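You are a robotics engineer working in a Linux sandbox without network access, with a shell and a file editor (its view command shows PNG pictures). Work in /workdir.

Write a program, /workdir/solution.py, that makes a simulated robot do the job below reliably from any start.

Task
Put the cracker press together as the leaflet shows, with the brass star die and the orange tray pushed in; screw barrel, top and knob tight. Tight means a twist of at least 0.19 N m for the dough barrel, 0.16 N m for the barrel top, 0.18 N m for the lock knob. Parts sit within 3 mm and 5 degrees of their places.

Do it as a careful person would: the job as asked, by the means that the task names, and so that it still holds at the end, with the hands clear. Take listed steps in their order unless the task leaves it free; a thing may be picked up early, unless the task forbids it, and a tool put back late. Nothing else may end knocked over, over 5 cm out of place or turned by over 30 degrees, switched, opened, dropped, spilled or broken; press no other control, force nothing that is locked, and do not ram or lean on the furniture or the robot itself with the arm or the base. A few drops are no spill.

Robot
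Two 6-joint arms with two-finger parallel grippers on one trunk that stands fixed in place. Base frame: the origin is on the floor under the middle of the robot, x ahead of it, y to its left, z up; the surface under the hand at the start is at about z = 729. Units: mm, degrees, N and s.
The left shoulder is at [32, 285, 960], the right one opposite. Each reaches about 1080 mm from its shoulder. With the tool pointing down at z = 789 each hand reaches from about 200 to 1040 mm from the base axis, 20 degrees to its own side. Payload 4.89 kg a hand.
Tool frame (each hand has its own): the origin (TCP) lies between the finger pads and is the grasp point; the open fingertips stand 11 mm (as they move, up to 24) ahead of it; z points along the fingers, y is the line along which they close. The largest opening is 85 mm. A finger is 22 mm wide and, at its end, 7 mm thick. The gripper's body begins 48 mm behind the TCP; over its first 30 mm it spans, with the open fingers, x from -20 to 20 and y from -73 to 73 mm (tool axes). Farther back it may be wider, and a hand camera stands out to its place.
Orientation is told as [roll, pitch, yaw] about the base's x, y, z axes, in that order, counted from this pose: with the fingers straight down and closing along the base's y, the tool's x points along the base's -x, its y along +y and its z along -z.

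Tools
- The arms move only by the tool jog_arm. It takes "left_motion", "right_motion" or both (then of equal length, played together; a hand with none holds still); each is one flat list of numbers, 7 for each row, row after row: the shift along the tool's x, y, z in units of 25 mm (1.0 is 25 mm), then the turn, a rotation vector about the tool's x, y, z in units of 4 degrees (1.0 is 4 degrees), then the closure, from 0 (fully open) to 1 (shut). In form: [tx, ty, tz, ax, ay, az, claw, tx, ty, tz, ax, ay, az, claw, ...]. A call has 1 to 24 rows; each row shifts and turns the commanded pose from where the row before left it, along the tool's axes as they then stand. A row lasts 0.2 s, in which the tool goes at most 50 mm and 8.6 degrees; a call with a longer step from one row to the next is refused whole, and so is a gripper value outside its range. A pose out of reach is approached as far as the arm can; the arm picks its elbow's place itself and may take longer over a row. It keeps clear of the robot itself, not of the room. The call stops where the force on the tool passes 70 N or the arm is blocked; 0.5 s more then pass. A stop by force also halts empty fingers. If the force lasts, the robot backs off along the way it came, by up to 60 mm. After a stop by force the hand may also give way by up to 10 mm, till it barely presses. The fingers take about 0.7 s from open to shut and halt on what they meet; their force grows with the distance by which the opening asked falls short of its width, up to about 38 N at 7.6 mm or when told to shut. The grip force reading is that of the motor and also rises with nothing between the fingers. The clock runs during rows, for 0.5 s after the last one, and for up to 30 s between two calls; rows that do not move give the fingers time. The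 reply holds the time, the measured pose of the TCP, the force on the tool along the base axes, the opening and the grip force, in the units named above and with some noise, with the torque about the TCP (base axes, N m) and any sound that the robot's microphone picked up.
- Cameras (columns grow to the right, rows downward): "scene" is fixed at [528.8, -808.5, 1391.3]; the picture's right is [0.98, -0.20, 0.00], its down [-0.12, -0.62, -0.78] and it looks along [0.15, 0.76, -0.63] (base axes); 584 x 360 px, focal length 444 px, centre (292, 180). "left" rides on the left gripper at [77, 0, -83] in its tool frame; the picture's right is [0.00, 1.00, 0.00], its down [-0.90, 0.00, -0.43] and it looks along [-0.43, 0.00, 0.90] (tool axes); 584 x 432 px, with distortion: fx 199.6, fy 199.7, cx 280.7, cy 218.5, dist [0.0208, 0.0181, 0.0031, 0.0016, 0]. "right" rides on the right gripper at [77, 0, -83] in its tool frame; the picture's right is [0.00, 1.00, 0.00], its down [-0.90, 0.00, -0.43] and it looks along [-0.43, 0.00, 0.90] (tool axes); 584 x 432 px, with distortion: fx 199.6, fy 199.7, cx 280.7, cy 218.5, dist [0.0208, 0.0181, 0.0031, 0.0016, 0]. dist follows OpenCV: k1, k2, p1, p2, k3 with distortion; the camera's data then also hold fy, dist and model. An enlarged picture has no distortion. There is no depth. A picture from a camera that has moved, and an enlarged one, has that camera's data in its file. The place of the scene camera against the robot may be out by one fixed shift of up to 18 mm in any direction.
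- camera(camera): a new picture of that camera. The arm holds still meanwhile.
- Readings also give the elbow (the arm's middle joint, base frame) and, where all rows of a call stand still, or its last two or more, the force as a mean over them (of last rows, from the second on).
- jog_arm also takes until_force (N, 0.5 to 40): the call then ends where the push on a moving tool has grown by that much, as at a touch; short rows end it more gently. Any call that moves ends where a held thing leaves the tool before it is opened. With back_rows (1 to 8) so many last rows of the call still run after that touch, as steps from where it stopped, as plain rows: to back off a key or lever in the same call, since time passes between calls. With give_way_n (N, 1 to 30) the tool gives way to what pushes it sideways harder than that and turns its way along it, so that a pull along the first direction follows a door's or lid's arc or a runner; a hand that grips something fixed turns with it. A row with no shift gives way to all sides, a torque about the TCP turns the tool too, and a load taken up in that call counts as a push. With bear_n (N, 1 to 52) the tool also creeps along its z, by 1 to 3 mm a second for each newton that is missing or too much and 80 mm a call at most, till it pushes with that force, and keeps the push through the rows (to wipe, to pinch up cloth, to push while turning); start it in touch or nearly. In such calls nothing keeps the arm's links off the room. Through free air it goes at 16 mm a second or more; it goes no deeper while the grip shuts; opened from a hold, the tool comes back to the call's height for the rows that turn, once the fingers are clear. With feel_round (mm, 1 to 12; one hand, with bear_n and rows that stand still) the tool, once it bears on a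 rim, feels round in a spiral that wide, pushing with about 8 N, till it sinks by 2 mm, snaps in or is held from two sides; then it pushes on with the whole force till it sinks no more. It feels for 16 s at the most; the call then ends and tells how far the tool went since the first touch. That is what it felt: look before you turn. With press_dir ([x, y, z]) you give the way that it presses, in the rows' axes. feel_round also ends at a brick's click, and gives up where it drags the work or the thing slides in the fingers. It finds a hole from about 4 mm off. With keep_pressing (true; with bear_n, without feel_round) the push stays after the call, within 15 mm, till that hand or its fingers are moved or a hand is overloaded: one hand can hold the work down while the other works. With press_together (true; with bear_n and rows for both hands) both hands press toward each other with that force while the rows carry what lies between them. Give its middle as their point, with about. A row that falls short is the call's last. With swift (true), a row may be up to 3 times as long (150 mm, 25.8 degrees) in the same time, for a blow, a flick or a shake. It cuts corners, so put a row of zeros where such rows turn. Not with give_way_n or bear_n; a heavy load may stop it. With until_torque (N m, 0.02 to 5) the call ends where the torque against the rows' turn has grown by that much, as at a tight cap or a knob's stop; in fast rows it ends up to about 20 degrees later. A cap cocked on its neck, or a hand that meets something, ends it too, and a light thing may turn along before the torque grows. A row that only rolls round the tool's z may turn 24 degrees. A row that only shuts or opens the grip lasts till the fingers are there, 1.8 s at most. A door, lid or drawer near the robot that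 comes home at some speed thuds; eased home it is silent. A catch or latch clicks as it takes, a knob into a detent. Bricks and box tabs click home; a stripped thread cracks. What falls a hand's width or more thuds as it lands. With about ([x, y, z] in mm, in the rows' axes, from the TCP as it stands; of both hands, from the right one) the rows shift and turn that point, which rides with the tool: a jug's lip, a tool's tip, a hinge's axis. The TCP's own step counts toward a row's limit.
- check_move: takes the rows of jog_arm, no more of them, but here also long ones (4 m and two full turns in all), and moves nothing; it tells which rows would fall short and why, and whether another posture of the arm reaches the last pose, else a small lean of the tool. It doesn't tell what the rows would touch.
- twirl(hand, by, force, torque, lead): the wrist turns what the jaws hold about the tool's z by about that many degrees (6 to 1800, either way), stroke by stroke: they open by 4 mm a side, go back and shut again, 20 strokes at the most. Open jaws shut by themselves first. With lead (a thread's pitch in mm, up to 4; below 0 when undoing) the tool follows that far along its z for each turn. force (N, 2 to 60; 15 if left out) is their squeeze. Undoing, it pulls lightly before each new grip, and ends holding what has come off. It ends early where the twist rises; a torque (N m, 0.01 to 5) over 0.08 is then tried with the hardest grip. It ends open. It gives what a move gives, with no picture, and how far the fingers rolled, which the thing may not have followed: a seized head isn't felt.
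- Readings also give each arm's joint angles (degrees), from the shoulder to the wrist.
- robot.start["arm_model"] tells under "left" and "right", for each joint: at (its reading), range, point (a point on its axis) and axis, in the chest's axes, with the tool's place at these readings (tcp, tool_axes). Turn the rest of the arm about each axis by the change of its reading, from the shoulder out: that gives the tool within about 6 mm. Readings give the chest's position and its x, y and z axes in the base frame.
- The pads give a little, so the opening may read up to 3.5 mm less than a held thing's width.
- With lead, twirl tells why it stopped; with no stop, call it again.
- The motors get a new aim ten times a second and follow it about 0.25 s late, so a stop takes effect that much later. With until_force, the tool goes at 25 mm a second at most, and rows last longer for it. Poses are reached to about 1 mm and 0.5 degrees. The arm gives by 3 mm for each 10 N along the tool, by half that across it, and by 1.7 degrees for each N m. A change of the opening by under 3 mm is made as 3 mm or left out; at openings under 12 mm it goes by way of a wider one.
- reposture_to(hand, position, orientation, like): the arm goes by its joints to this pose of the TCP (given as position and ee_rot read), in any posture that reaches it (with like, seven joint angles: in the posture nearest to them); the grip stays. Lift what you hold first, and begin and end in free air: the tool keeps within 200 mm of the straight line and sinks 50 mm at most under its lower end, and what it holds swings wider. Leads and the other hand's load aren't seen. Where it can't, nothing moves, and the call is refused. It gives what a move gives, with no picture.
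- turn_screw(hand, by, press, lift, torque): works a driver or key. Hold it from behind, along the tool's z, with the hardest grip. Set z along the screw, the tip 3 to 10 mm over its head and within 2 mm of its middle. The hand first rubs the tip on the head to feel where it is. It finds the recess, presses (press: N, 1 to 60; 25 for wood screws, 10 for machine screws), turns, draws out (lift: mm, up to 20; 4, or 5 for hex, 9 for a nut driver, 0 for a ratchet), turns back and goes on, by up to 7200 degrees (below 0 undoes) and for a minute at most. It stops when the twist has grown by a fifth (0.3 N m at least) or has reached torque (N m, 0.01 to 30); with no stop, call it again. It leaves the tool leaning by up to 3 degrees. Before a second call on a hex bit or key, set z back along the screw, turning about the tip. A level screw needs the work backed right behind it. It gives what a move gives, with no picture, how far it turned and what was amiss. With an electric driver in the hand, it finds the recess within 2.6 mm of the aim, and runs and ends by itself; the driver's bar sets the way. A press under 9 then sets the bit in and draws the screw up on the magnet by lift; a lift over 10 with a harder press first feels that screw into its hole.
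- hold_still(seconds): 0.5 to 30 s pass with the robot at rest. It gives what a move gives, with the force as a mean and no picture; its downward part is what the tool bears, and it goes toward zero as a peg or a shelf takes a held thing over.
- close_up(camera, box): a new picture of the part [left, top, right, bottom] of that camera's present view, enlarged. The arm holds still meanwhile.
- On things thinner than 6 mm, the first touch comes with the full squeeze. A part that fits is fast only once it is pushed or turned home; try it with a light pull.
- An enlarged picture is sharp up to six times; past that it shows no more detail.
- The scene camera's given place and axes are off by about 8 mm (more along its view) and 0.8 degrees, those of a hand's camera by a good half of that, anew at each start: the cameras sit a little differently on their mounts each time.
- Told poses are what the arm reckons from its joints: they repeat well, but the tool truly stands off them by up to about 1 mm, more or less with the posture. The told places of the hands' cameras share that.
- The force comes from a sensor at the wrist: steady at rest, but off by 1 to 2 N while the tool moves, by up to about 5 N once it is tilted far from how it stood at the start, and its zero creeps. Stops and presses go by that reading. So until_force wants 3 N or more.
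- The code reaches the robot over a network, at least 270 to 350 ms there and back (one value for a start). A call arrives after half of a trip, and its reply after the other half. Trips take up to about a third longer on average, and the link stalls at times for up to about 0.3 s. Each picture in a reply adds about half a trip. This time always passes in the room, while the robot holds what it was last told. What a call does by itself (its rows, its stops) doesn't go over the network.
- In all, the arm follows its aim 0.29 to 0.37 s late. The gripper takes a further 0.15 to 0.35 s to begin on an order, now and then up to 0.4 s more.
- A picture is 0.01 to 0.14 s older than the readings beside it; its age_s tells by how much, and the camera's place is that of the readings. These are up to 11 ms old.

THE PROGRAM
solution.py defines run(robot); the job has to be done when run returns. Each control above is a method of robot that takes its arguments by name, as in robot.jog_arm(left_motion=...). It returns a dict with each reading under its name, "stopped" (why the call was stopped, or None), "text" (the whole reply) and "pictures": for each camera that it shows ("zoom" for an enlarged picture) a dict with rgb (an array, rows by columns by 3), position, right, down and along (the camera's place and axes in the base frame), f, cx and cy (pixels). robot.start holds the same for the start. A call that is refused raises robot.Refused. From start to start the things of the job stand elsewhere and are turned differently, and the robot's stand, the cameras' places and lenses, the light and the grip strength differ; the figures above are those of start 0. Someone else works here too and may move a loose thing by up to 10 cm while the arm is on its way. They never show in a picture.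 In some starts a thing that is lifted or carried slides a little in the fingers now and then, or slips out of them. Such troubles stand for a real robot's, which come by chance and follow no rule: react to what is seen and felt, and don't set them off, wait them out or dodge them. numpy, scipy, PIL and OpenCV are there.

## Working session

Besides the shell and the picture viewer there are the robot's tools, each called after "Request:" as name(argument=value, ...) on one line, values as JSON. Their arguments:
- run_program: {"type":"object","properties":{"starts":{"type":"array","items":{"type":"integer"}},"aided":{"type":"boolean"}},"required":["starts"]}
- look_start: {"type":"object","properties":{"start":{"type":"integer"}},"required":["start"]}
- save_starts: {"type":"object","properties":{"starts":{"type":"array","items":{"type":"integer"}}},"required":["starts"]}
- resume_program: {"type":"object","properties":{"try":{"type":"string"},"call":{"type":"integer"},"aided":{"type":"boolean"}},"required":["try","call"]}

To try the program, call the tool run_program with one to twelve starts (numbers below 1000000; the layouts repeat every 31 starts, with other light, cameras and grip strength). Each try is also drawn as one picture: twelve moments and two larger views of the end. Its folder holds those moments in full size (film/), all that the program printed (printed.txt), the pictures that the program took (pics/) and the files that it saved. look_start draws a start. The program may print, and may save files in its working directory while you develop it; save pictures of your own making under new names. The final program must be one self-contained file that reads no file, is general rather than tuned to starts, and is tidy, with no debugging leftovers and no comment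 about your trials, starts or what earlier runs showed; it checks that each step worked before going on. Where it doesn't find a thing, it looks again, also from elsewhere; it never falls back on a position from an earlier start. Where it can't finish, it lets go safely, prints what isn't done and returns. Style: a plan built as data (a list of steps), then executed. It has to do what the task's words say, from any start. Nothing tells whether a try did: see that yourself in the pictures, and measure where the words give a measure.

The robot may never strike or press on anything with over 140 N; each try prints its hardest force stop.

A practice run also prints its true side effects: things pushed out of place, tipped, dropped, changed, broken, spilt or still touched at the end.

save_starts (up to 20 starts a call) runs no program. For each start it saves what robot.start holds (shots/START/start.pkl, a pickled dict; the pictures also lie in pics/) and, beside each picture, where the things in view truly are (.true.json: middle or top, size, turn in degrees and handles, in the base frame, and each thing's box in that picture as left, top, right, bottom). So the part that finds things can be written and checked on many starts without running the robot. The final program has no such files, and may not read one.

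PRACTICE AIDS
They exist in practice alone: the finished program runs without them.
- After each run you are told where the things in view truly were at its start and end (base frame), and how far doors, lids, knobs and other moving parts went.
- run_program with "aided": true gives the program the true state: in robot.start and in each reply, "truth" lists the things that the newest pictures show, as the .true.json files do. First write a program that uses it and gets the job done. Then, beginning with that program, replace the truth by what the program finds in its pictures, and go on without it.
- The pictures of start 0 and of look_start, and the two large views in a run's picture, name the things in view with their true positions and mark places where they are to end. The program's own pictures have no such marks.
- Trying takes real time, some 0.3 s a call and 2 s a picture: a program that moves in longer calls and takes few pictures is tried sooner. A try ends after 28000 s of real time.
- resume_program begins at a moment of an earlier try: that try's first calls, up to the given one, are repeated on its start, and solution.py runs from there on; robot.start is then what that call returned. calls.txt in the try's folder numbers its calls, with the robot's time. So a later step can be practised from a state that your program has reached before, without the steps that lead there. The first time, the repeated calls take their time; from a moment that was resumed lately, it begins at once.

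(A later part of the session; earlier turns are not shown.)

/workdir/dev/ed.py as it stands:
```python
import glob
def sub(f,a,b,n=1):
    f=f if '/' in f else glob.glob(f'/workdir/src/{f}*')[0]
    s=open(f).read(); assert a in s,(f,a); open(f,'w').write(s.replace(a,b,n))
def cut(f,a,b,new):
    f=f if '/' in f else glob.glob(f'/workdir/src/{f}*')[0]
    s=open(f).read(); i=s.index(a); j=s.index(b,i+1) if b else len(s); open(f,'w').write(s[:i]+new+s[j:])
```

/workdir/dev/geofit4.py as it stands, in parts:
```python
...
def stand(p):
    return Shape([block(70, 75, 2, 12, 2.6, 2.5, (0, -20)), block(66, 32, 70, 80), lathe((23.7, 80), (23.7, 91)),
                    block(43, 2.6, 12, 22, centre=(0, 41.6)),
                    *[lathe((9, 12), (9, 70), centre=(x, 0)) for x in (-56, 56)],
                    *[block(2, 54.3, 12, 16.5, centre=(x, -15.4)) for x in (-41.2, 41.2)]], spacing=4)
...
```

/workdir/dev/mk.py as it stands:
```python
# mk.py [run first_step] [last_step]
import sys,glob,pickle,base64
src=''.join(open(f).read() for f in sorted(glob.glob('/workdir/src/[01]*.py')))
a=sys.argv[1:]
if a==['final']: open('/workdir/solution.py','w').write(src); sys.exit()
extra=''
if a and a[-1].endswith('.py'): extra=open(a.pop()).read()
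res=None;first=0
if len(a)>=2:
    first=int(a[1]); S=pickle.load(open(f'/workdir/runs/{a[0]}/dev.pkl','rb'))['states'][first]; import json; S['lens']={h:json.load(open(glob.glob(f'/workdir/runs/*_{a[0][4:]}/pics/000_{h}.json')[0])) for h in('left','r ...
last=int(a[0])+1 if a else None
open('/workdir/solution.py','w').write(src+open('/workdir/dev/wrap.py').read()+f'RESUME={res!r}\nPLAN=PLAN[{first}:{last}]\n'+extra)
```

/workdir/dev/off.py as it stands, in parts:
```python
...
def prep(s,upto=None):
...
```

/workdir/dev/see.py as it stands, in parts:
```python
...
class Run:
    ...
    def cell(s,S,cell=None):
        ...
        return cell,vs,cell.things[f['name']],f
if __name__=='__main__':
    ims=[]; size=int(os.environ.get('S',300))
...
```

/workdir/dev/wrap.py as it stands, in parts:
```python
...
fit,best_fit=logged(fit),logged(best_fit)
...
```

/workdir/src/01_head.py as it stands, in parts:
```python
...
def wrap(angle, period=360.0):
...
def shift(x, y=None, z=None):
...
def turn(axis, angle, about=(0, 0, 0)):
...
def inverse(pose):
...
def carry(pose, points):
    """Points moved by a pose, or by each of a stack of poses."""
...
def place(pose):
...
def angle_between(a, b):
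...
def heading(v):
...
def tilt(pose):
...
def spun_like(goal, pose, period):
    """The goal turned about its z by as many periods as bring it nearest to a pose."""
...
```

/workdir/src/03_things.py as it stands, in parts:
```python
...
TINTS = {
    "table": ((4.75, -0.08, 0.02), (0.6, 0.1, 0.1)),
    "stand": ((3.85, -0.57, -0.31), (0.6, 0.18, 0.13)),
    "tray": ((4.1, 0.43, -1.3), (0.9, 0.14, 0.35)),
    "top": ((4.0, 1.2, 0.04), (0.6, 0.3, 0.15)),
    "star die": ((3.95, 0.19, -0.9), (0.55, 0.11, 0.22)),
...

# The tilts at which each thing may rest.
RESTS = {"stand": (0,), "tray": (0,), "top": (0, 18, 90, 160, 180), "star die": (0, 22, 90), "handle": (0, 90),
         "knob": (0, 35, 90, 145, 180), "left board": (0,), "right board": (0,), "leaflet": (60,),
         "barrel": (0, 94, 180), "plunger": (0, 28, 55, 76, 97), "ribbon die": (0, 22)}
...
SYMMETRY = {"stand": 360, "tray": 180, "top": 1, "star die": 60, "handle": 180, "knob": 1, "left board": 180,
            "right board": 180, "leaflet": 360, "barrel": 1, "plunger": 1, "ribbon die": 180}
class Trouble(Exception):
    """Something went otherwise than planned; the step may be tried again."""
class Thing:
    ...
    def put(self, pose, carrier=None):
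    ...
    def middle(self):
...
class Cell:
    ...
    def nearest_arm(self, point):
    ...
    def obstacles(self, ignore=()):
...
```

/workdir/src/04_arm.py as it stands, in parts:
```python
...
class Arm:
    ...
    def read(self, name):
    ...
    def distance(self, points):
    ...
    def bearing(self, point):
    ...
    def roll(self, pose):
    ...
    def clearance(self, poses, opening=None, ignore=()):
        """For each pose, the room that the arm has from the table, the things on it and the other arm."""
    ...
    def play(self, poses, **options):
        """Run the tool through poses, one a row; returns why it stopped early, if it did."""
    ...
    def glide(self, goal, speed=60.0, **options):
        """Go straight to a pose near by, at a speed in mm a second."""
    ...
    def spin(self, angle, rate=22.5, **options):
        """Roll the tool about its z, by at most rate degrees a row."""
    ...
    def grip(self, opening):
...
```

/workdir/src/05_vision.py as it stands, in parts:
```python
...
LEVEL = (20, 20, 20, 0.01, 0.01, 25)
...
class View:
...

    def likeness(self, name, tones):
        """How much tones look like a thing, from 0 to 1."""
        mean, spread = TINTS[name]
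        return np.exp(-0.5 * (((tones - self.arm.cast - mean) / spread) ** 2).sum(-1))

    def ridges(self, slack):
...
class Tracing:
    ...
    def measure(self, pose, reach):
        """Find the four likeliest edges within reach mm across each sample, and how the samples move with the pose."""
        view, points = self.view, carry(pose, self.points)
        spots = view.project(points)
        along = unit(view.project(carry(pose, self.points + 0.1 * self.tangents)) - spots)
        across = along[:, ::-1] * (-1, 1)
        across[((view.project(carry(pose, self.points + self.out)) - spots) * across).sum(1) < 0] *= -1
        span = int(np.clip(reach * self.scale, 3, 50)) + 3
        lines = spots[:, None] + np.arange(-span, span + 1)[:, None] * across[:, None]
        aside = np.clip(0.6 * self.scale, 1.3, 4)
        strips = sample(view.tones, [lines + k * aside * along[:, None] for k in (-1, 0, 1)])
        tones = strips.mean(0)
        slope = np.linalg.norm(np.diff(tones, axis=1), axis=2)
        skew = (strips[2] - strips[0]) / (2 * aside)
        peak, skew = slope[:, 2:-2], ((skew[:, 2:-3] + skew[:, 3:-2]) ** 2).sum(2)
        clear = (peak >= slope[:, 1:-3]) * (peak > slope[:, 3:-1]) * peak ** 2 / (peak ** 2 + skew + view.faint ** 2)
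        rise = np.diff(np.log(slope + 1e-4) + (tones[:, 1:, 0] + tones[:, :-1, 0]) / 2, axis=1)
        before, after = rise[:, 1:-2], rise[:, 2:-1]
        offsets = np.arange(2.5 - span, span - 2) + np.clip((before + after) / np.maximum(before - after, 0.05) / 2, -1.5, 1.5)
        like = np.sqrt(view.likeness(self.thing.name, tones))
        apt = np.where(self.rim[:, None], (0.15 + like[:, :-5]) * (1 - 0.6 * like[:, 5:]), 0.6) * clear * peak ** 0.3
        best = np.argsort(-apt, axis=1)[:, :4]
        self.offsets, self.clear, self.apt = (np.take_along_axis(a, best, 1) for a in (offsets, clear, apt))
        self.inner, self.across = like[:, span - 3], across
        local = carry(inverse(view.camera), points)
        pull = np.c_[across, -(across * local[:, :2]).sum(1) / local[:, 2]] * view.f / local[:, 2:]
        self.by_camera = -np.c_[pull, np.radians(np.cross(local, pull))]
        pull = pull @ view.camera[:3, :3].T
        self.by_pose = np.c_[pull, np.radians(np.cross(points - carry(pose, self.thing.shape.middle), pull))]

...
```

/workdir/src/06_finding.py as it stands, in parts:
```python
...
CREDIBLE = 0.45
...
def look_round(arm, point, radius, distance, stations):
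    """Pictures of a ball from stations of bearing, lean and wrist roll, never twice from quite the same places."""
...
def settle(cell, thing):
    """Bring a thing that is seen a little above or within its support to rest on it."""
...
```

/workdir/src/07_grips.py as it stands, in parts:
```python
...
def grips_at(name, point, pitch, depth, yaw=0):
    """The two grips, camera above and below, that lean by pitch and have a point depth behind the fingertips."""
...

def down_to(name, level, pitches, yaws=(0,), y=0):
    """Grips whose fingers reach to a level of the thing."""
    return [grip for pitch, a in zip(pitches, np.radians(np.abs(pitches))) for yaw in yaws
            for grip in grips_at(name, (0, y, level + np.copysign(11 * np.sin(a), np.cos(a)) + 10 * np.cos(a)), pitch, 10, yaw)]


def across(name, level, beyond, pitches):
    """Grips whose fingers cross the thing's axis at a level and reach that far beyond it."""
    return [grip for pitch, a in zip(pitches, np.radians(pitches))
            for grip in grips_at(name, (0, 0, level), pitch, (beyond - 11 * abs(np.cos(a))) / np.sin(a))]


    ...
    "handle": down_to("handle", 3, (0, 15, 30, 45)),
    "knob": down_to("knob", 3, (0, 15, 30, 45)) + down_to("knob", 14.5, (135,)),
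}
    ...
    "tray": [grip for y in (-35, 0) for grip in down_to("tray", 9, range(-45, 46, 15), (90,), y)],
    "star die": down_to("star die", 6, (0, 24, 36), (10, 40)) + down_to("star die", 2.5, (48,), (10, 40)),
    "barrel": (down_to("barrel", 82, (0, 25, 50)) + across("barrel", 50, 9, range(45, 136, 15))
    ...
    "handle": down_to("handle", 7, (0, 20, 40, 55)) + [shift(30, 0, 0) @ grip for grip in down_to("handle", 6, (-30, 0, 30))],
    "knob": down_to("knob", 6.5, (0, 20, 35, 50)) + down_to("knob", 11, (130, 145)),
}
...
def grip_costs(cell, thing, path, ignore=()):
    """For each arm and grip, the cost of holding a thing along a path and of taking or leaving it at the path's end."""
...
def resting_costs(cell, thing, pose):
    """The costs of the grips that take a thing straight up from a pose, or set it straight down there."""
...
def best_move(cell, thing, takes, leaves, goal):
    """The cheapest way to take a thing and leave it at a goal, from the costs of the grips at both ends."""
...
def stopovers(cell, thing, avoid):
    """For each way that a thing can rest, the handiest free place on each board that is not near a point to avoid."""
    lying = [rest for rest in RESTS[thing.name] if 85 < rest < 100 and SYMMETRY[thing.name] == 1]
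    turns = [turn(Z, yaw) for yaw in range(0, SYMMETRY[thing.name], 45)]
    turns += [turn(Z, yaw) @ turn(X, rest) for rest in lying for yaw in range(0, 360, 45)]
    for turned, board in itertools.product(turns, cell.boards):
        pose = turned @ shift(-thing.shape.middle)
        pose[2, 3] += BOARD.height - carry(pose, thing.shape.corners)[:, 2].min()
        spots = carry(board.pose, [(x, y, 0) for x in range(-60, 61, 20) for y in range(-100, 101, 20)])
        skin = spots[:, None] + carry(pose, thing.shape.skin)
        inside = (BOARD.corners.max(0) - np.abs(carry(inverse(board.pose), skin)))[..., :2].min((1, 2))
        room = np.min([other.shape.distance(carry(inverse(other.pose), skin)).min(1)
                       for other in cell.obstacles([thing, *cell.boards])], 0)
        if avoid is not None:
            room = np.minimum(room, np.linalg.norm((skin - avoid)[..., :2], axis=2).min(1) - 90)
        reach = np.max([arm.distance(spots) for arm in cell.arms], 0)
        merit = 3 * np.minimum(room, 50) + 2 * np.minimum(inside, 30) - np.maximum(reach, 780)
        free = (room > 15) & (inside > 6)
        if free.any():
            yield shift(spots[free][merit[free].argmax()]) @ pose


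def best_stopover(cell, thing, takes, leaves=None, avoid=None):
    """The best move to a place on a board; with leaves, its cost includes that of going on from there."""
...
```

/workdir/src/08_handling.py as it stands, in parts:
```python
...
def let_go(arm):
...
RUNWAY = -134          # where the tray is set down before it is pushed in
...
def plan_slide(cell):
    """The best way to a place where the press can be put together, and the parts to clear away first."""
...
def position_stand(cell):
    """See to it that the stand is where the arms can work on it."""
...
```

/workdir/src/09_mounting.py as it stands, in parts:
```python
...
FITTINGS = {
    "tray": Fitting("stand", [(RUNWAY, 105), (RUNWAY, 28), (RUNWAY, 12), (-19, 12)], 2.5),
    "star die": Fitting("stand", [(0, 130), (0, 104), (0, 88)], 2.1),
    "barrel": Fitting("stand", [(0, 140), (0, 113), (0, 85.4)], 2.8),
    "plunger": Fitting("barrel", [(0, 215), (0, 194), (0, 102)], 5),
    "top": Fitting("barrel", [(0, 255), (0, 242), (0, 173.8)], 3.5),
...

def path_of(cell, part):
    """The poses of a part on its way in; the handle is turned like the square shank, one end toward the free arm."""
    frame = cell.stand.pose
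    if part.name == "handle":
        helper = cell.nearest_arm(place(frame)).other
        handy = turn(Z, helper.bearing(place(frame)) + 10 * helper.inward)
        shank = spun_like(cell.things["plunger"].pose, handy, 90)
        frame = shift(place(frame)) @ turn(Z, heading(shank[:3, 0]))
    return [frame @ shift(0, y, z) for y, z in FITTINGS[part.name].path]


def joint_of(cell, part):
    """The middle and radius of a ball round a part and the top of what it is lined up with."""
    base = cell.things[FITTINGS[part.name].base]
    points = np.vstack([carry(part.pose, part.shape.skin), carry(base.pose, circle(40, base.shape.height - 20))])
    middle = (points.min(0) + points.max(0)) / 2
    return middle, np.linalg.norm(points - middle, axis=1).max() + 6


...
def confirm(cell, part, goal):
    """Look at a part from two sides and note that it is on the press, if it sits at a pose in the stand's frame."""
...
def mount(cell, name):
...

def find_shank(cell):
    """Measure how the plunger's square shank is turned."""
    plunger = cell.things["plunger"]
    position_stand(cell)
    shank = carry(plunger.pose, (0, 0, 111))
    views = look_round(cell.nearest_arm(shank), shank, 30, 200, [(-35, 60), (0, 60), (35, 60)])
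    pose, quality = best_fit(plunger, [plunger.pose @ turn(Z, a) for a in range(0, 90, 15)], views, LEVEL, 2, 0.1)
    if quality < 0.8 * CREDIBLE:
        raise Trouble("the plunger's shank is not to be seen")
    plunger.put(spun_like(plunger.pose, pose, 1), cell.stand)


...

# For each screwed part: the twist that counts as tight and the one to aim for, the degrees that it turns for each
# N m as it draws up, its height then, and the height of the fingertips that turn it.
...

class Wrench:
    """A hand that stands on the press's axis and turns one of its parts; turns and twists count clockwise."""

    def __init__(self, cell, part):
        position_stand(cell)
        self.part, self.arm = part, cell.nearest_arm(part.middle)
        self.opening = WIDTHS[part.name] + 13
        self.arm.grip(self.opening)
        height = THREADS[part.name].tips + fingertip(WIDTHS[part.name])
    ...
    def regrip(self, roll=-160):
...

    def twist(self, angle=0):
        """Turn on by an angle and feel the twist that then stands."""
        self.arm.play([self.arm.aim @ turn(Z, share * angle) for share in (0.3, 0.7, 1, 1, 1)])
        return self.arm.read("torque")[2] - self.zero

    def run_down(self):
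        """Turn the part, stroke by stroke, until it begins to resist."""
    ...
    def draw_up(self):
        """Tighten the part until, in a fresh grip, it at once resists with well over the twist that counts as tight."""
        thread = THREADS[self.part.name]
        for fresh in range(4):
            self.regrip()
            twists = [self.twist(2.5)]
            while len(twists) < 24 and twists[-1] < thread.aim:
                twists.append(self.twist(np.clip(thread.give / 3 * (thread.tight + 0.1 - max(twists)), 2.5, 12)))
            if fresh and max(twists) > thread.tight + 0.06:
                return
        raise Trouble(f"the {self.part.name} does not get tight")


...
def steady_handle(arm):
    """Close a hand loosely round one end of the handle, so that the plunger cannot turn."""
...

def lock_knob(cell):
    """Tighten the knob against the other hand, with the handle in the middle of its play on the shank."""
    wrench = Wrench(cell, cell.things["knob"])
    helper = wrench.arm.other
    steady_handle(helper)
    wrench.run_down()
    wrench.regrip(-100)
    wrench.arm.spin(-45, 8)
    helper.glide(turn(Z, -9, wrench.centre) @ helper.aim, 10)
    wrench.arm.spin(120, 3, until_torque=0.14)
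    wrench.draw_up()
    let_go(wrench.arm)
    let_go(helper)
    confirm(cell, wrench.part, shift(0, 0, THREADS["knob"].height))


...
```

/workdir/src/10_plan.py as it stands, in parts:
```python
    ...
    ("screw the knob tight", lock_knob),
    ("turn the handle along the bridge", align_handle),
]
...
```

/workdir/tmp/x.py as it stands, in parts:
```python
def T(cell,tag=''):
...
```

```bash
cd /workdir && python - <<'E'
exec(open('dev/ed.py').read())
sub('05','''    def likeness(self, name, tones):
        """How much tones look like a thing, from 0 to 1."""
        mean, spread = TINTS[name]
        return np.exp(-0.5 * (((tones - self.arm.cast - mean) / spread) ** 2).sum(-1))
''','''    def likeness(self, name, tones, lights=(1,)):
        """How much tones look like a thing in any of some lights, from 0 to 1."""
        mean, spread = np.array(TINTS[name])
        misfits = [(((tones - self.arm.cast - light * mean) / spread) ** 2).sum(-1) for light in lights]
        return np.exp(-0.5 * np.min(misfits, 0))
''')
sub('05','like = np.sqrt(view.likeness(self.thing.name, tones))','like = np.sqrt(view.likeness(self.thing.name, tones, (1, SHADE) if self.thing.carrier else (1,)))')
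sub('03','''
# The tilts at which''','''SHADE = np.array([0.87, 0.6, 0.5])   # what a hand's shadow leaves of a colour

# The tilts at which''')
cut('09','# For each screwed part','class Wrench','''# For each screwed part: the twist that counts as tight and the one to aim for, the least angle to
# turn it on by, its height when it is tight, and the height of the fingertips that turn it.
Thread = collections.namedtuple("Thread", "tight aim step height tips")
THREADS = {
    "barrel": Thread(0.19, 0.29, 2.5, 81.4, 146),
    "top": Thread(0.16, 0.4, 2.5, 169.4, 172),
    "knob": Thread(0.18, 0.42, 8, 221.4, 225.5),
}


''')
cut('09','            while len(twists) < 24','        raise Trouble(f"the {self.part.name} does not get','''            while len(twists) < 20 and twists[-1] < thread.aim:
                twists.append(self.twist(max(33 * (thread.tight + 0.1 - max(twists)), thread.step)))
            if fresh and max(twists) > thread.tight + 0.04:
                return
''')
cut('09','def lock_knob',None,'''def turn_handle(cell, wanted, tolerance):
    """Turn the handle by its knob until it has the heading that the function wanted gives."""
    handle = cell.things["handle"]
    for _ in range(5):
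        position_stand(cell)
        views = look_round(cell.nearest_arm(handle.middle), handle.middle, 75, 260, [(-40, 35), (40, 35)])
        pose, quality = best_fit(handle, [handle.pose @ turn(Z, a) for a in range(0, 180, 10)], views, LEVEL)
        if quality < CREDIBLE:
            continue
        handle.put(spun_like(handle.pose, pose, 0.1), cell.stand)
        if abs(wrap(heading(handle.pose[:3, 0]) - wanted(cell), 180)) < tolerance:
            return
        wrench = Wrench(cell, cell.things["knob"])
        wrench.lift()
        wrench.arm.spin(wrap(heading(handle.pose[:3, 0]) - wanted(cell), 180), 3, until_torque=0.12)
        handle.put(handle.pose @ turn(Z, -40 - wrench.arm.roll(wrench.arm.pose)), cell.stand)
        let_go(wrench.arm)
    raise Trouble("the handle does not turn as it should")


def lock_knob(cell):
    """Tighten the knob against the other hand, with the shank in the middle of its play in the handle.

    The plunger turns with the loose knob while it hangs free, and stays behind while it is pressed on the die.
    """
    turn_handle(cell, toward_helper, 25)
    wrench = Wrench(cell, cell.things["knob"])
    arm = wrench.arm
    steady_handle(arm.other)
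    wrench.run_down()
    wrench.lift()
    arm.spin(-80, 6)
    arm.spin(12, 2)
    arm.play([arm.aim] * 8, bear_n=8)
    arm.spin(120, 4, bear_n=8, until_torque=0.1)
    wrench.draw_up()
    let_go(arm)
    let_go(arm.other)
    confirm(cell, wrench.part, shift(0, 0, THREADS["knob"].height))
''')
sub('09','''    def twist(self''','''    def lift(self):
        """Take a fresh grip with room to turn both ways, and take the part's weight."""
        self.regrip(-40)
        self.arm.glide(shift(0, 0, 2.5) @ self.arm.aim, 10)

    def twist(self''')
cut('09','def path_of','def joint_of','''def toward_helper(cell):
    """The heading of the handle at which the arm that does not turn the knob can best hold it."""
    axis = place(cell.stand.pose)
    helper = cell.nearest_arm(axis).other
    return helper.bearing(axis) + 10 * helper.inward


def along_bridge(cell):
    return heading(cell.stand.pose[:3, 0])


def path_of(cell, part):
    """The poses of a part on its way in; the handle is turned like the square shank."""
    frame = cell.stand.pose
    if part.name == "handle":
        shank = spun_like(cell.things["plunger"].pose, turn(Z, toward_helper(cell)), 90)
        frame = shift(place(frame)) @ turn(Z, heading(shank[:3, 0]))
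    return [frame @ shift(0, y, z) for y, z in FITTINGS[part.name].path]


''')
sub('10','align_handle)','turn_handle, along_bridge, 2)')
E
cat dev/off.py dev/p1.py
```

```text
import pickle,glob,time,sys,os
os.environ.setdefault('OMP_NUM_THREADS','1'); os.environ.setdefault('OPENBLAS_NUM_THREADS','1')
for f in sorted(glob.glob('/workdir/src/[01]*.py')): exec(compile(open(f).read(),f,'exec'))
np.set_printoptions(precision=2,suppress=True,linewidth=200)
TN={'stand':'press stand','tray':'catch tray','top':'barrel top','handle':'plunger handle','knob':'lock knob','barrel':'dough barrel','left board':'press parts board','right board':'press parts board','leaflet':'press leaflet'}
class Fake:
    def __init__(s,r): s.start=dict(r,pictures={})
def load(s):
    L=pickle.load(open(glob.glob(f'/workdir/runs/02[56]_start{s}/log.pkl')[0] if isinstance(s,int) else s,'rb'))
    cell=Cell(Fake(L[0]['reading'])); vs=[]
    for e in L:
        cell.reading=e['reading']; v=View(e['pic'],cell.arms[e['side']=='right']); v.rgb=np.asarray(e['pic']['rgb']); v.e=e; vs.append(v)
    return cell,vs
def truth(vs,name,near):
    c=[t for v in vs for t in v.e['truth'] if t['name']==TN.get(name,name) and 'centre' in t]
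    return min(c,key=lambda t:length(t['centre']-near)) if c else None
def overlay(v,items,gain=1.3):
    im=np.clip(v.rgb*gain,0,255).astype(np.uint8)
    for thing,pose in items:
        for t in trace(thing,pose,[v]):
            for u,r in zip(v.project(carry(pose,t.points)),t.rim):
                cv2.circle(im,tuple(int(x) for x in u*16),8,(255,255,0) if r else (0,255,255),-1,cv2.LINE_AA,4)
    return im
def crop(v,thing,pose,size=240,r=None):
    m=carry(pose,thing.shape.middle); c=v.project(m); r=(r or thing.shape.radius*1.25)*v.scale(m); k=size/2/r
    M=np.array([[k,0,size/2-k*c[0]],[0,k,size/2-k*c[1]]])
    im=cv2.warpAffine(np.clip(v.rgb*1.3,0,255).astype(np.uint8),M,(size,size),flags=cv2.INTER_CUBIC)
    for t in trace(thing,pose,[v]):
        for u,r in zip(v.project(carry(pose,t.points))*k+M[:,2],t.rim):
            cv2.circle(im,tuple(int(x) for x in u*16),8,(255,255,0) if r else (0,255,255),-1,cv2.LINE_AA,4)
    return im
def grid(ims,out='/workdir/tmp/a.png',cols=3):
    h,w=max(i.shape[0] for i in ims),max(i.shape[1] for i in ims)
    ims=[cv2.copyMakeBorder(i,0,h-i.shape[0],0,w-i.shape[1],0) for i in ims]
    while len(ims)%cols: ims.append(ims[0]*0)
    cv2.imwrite(out,np.vstack([np.hstack(ims[i:i+cols]) for i in range(0,len(ims),cols)])[...,::-1])
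def prep(s,upto=None):
    cell,vs=load(s); sv=vs[:8]+vs[13:21]; cv=vs[8:13]+vs[21:]
    f=f'/workdir/tmp/prep{s}.pkl'
    if os.path.exists(f):
        D=pickle.load(open(f,'rb'))
        for a,m,c in zip(cell.arms,D['m'],D['c']): a.mount,a.cast=m,c
        for n,p in D['p'].items():
            if n==upto: break
            cell.things[n].put(p)
        cell.table=D['p']['stand'][2,3]
        for v in vs: v.adjust(np.zeros(2))
        return cell,sv,cv
    st=cell.things['stand']
    pose,q=search(st,sv,(520,-480),(1080,600),LEVEL)
    pose,q=fit(st,pose,vs,LEVEL,10,cell.arms); pose,q=fit(st,pose,vs,LEVEL,3,cell.arms); st.pose=pose; cell.table=pose[2,3]
    for arm in cell.arms:
        g=np.vstack([v.tones[::8,::8].reshape(-1,3) for v in vs if v.arm is arm]); g=g[vs[0].likeness('table',g+vs[0].arm.cast)>0.2]
        arm.cast=(np.median(g,0)-TINTS['table'][0])*(0,1,1)
    for n,th in cell.things.items():
        if n=='stand': continue
        lo,hi=[520,-480],[1080,600]
        if n=='left board': lo[1]=st.middle[1]
        if n=='right board': hi[1]=st.middle[1]
        if n=='leaflet': lo,hi=(980,st.middle[1]-150),(1150,st.middle[1]+150)
        th.pose,q=search(th,sv,lo,hi,LEVEL if 'board' in n else FREE)
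    pickle.dump(dict(m=[a.mount for a in cell.arms],c=[a.cast for a in cell.arms],p={n:t.pose for n,t in cell.things.items()}),open(f,'wb'))
    return prep(s,upto)
# offline planner test on the surveyed layouts
exec(open('/workdir/dev/off.py').read())
for s in map(int,sys.argv[1:]):
    cell,sv,cv=prep(s+93); cell.left_wall=max(520,cell.things['left board'].middle[1]+370); T=cell.things; st=cell.stand
    if s==8: T['ribbon die'].put(None)
    t0=time.time(); out=[]; [settle(cell,b) for b in cell.boards]
    for k in range(8):
        way,cl=plan_slide(cell)
        if cl:
            th=cl[0]; m=best_stopover(cell,th,resting_costs(cell,th,th.pose),avoid=carry(way[-1],(0,RUNWAY,0))); out.append(f'aside {th.name} {m.cost:.0f}'); th.put(m.goal)
        elif np.allclose(way[-1],st.pose): break
        else:
            takes=grip_costs(cell,st,[st.pose])
            moves=[best_move(cell,st,takes,grip_costs(cell,st,way[:k+1]),p) for k,p in enumerate(way) if angle_between(p[:3,0],st.pose[:3,0])<50]
            m=min(enumerate(moves),key=lambda p:p[1].cost-20*p[0])[1]
            out.append(f'slide {(place(m.goal)-place(st.pose))[:2].round()} {wrap(heading(m.goal[:3,0])-heading(st.pose[:3,0])):.0f} c{m.cost:.0f}'); st.put(m.goal)
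    out.append(f'({time.time()-t0:.0f}s) d={[int(a.distance(place(st.pose))) for a in cell.arms]}')
    for n in FITTINGS:
        p=T[n]; path=path_of(cell,p); leaves=grip_costs(cell,p,path); o=n
        for k in range(4):
            settle(cell,p); takes=resting_costs(cell,p,p.pose); m=best_move(cell,p,takes,leaves,path[-1])
            d=best_stopover(cell,p,takes,leaves) if m.cost>40 else m
            f=lambda m:f' {m.arm.side[0]}{angle_between(m.grip[:3,2],-Z):.0f}/{m.cost:.0f}'
            if d.cost+25>m.cost: o+=f(m); break
            if d.cost==np.inf: o+=' FAIL'; break
            o+=f(d)+f'>t{tilt(d.goal):.0f}'; p.put(d.goal)
        p.put(path[-1] if n not in THREADS else st.pose@shift(0,0,THREADS[n].height),st); out.append(o)
    print(s,' | '.join(out),f'{time.time()-t0:.0f}s',flush=True)
```

```bash
cd /workdir && nproc && cat > dev/mc.py <<'E'
# Monte-Carlo of re-gripping dropped parts
exec(open('/workdir/dev/off.py').read())
import multiprocessing as mp
TILTS={'tray':(0,180),'star die':(0,90),'barrel':(94,),'plunger':(97,),'top':(0,90,160,180),'handle':(0,90),'knob':(0,90,180)}
if 'P' in os.environ: TILTS={n:(t if n in os.environ['P'].split(',') else ()) for n,t in TILTS.items()}
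def scene(s):
    cell,sv,cv=prep(s+93); cell.left_wall=max(520,cell.things['left board'].middle[1]+370); T=cell.things; st=cell.stand
    if s==8: T['ribbon die'].put(None)
    [settle(cell,b) for b in cell.boards]
    for k in range(8):
        way,cl=plan_slide(cell)
        if cl: th=cl[0]; th.put(best_stopover(cell,th,resting_costs(cell,th,th.pose),avoid=carry(way[-1],(0,RUNWAY,0))).goal)
        else: st.put(way[-1]); break
    return cell
def job(s):
    cell=scene(s); T=cell.things; st=cell.stand; rng=np.random.default_rng(s); out=[]
    for n in FITTINGS:
        p=T[n]; path=path_of(cell,p); leaves=grip_costs(cell,p,path); home=p.middle
        for t in TILTS[n]*int(os.environ.get('N',2)):
            for _ in range(200):
                m=home+rng.uniform(0,1)**2*(place(st.pose)-home)+rng.normal(0,60 if t in(90,94,97) and n!='handle' else 25,3)
                pose=shift(m[0],m[1],0)@turn(Z,rng.uniform(0,360))@turn(X,t)@shift(-p.shape.middle)
                on=any((np.abs(carry(inverse(b.pose),m))[:2]<(100,140)).all() for b in cell.boards)
                pose[2,3]+=cell.table+8*on-carry(pose,p.shape.points)[:,2].min()
                if cell.clearance(carry(pose,p.shape.points),0,[p])>-1: break
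            p.put(pose); o=''; ok=False
            for k in range(4):
                settle(cell,p); takes=resting_costs(cell,p,p.pose); m=best_move(cell,p,takes,leaves,path[-1])
                d=best_stopover(cell,p,takes,leaves) if m.cost>40 else m
                f=lambda m:f' {m.arm.side[0]}{angle_between(m.grip[:3,2],-Z):.0f}/{m.cost:.0f}'
                if d.cost+25>m.cost: o+=f(m); ok=True; break
                if d.cost==np.inf:
                    near=min((th.shape.distance(carry(inverse(th.pose)@p.pose,p.shape.points)).min(),th.name) for th in cell.obstacles([p]+(cell.boards if on else [])))
                    o+=f' FAIL takes {np.isfinite(takes).sum()} d{cell.nearest_arm(p.middle).distance(p.middle):.0f} on{on:d} near {near[1]} {near[0]:.0f}'; break
                o+=f(d)+f'>t{tilt(d.goal):.0f}'; p.put(d.goal)
            out.append((n,t,ok,s,o))
        p.put(path[-1] if n not in THREADS else st.pose@shift(0,0,THREADS[n].height),st)
    return out
if __name__=='__main__':
    R=sum(mp.Pool().map(job,range(16),1),[])
    for n in TILTS:
        for t in TILTS[n]:
            r=[x for x in R if x[:2]==(n,t)]; bad=[x for x in r if not x[2]]
            print(n,t,f'{len(bad)}/{len(r)} fail; ok e.g.',[x[4] for x in r if x[2]][:2])
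            for x in bad[:int(os.environ.get('B',4))]: print('     ',*x[3:])
E
time python dev/mc.py
```

```text
2
tray 0 2/32 fail; ok e.g. [' l25/15', ' l12/13']
      12  FAIL takes 0 d868 on0 near left board 1
      15  FAIL takes 0 d858 on0 near stand -5
tray 180 32/32 fail; ok e.g. []
      0  FAIL takes 0 d910 on1 near leaflet 45
      0  FAIL takes 0 d878 on1 near star die 48
      1  FAIL takes 0 d798 on1 near plunger 40
      1  FAIL takes 0 d741 on1 near plunger 9
star die 0 0/32 fail; ok e.g. [' r12/10', ' r12/8']
star die 90 30/32 fail; ok e.g. [' l36/34>t0 l12/8', ' l36/37>t0 r0/7']
      0  FAIL takes 0 d904 on1 near leaflet 92
      0  FAIL takes 0 d956 on0 near left board 27
      1  FAIL takes 0 d845 on0 near left board 25
      1  FAIL takes 0 d814 on1 near plunger 44
barrel 94 1/32 fail; ok e.g. [' r105/90>t94 r45/23', ' r45/23']
      13  FAIL takes 0 d1027 on0 near leaflet -1
plunger 97 2/32 fail; ok e.g. [' l105/175>t97 l45/31>t0 r15/6', ' l45/31>t0 r15/6']
      7  FAIL takes 0 d1028 on0 near leaflet -1
      13  FAIL takes 0 d1000 on0 near left board 108
top 0 0/32 fail; ok e.g. [' r0/8', ' r0/8']
top 90 1/32 fail; ok e.g. [' r45/22', ' r45/22']
      11  FAIL takes 0 d944 on0 near stand 5
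top 160 0/32 fail; ok e.g. [' r135/53>t90 r45/22', ' r135/53>t90 r45/22']
top 180 0/32 fail; ok e.g. [' r135/61>t90 l45/22', ' r135/61>t90 r45/22']
handle 0 0/32 fail; ok e.g. [' r0/8', ' r0/8']
handle 90 32/32 fail; ok e.g. []
      0  FAIL takes 0 d605 on1 near knob 6
      0  FAIL takes 0 d669 on1 near stand 44
      1  FAIL takes 0 d708 on0 near right board 34
      1  FAIL takes 0 d701 on0 near stand 20
knob 0 0/32 fail; ok e.g. [' r15/8', ' r15/8']
knob 90 32/32 fail; ok e.g. []
      0  FAIL takes 0 d605 on0 near right board 1
      0  FAIL takes 0 d743 on1 near stand 160
      1  FAIL takes 0 d902 on1 near leaflet 142
      1  FAIL takes 0 d879 on1 near leaflet 166
knob 180 32/32 fail; ok e.g. []
      0  FAIL takes 137 d646 on1 near stand 139
      0  FAIL takes 131 d637 on1 near stand 102
      1  FAIL takes 44 d883 on1 near stand 94
      1  FAIL takes 56 d853 on1 near stand 106
real	1m22.416s
user	2m38.072s
sys	0m0.828s
```

```bash
cd /workdir && python - <<'E'
exec(open('dev/ed.py').read())
cut('07','def down_to','def across','''def down_to(name, level, pitches, yaws=(0,), y=0, depth=10):
    """Grips whose fingers reach to a level of the thing."""
    a = np.radians(np.abs(pitches))
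    heights = level + np.copysign(11 * np.sin(a), np.cos(a)) + depth * np.cos(a)
    return [grip for pitch, z in zip(pitches, heights) for yaw in yaws
            for grip in grips_at(name, (0, y, z), pitch, depth, yaw)]


''')
sub('07','''down_to("star die", 2.5, (48,), (10, 40)),''','''down_to("star die", 2, (35, 48), (0, 15, 30, 45), depth=6)
                 + down_to("star die", 11, (132,), (0, 15, 30, 45), depth=6)),''')
sub('07','''"star die": down_to("star die", 6, (0, 24, 36), (10, 40)) + ''','''"star die": (down_to("star die", 6, (0, 24, 36), (10, 40))
                 + ''')
sub('07','''"knob": down_to("knob", 6.5, (0, 20, 35, 50)) + down_to("knob", 11, (130, 145)),''','''"knob": (down_to("knob", 6.5, (0, 20, 35, 50)) + down_to("knob", 2.5, (35, 45, 58), depth=4.5)
             + down_to("knob", 14.5, (122, 135, 145), depth=4.5)),''')
sub('07',''' + down_to("knob", 14.5, (135,))''','')
sub('07','''    lying = [rest for rest in RESTS[thing.name] if 85 < rest < 100 and SYMMETRY[thing.name] == 1]''','''    lying = [rest for rest in RESTS[thing.name] if 85 < rest < 100]''')
sub('09','''def find_shank''','''def recheck(cell, name):
    """See that a loose part has stayed in its place, and mount it anew if it has not."""
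    position_stand(cell)
    try:
        confirm(cell, cell.things[name], shift(0, *FITTINGS[name].path[-1]))
    except Trouble:
        mount(cell, name)


def find_shank''')
sub('10',''']
ATT''','''    ("see that the tray is still in", recheck, "tray"),
]
ATT''')
E
P="star die,knob" python dev/mc.py; python dev/mk.py
```

```text
star die 0 0/32 fail; ok e.g. [' r12/8', ' r12/9']
star die 90 9/32 fail; ok e.g. [' l132/271>t90 r48/72>t0 r0/7', ' l48/72>t0 r0/7']
      1  FAIL takes 0 d829 on0 near stand 15
      1  FAIL takes 0 d979 on0 near leaflet 7
      3  FAIL takes 0 d782 on1 near plunger 48
      4  FAIL takes 0 d867 on0 near stand 1
knob 0 0/32 fail; ok e.g. [' r15/8', ' r15/8']
knob 90 5/32 fail; ok e.g. [' l58/67', ' r45/64']
      2  FAIL takes 0 d870 on0 near right board 20
      4  FAIL takes 0 d913 on0 near right board 21
      8  FAIL takes 0 d718 on0 near right board 10
      13  FAIL takes 0 d795 on0 near right board 16
knob 180 0/32 fail; ok e.g. [' r135/146>t90 r45/64', ' r135/146>t90 r45/64']
```

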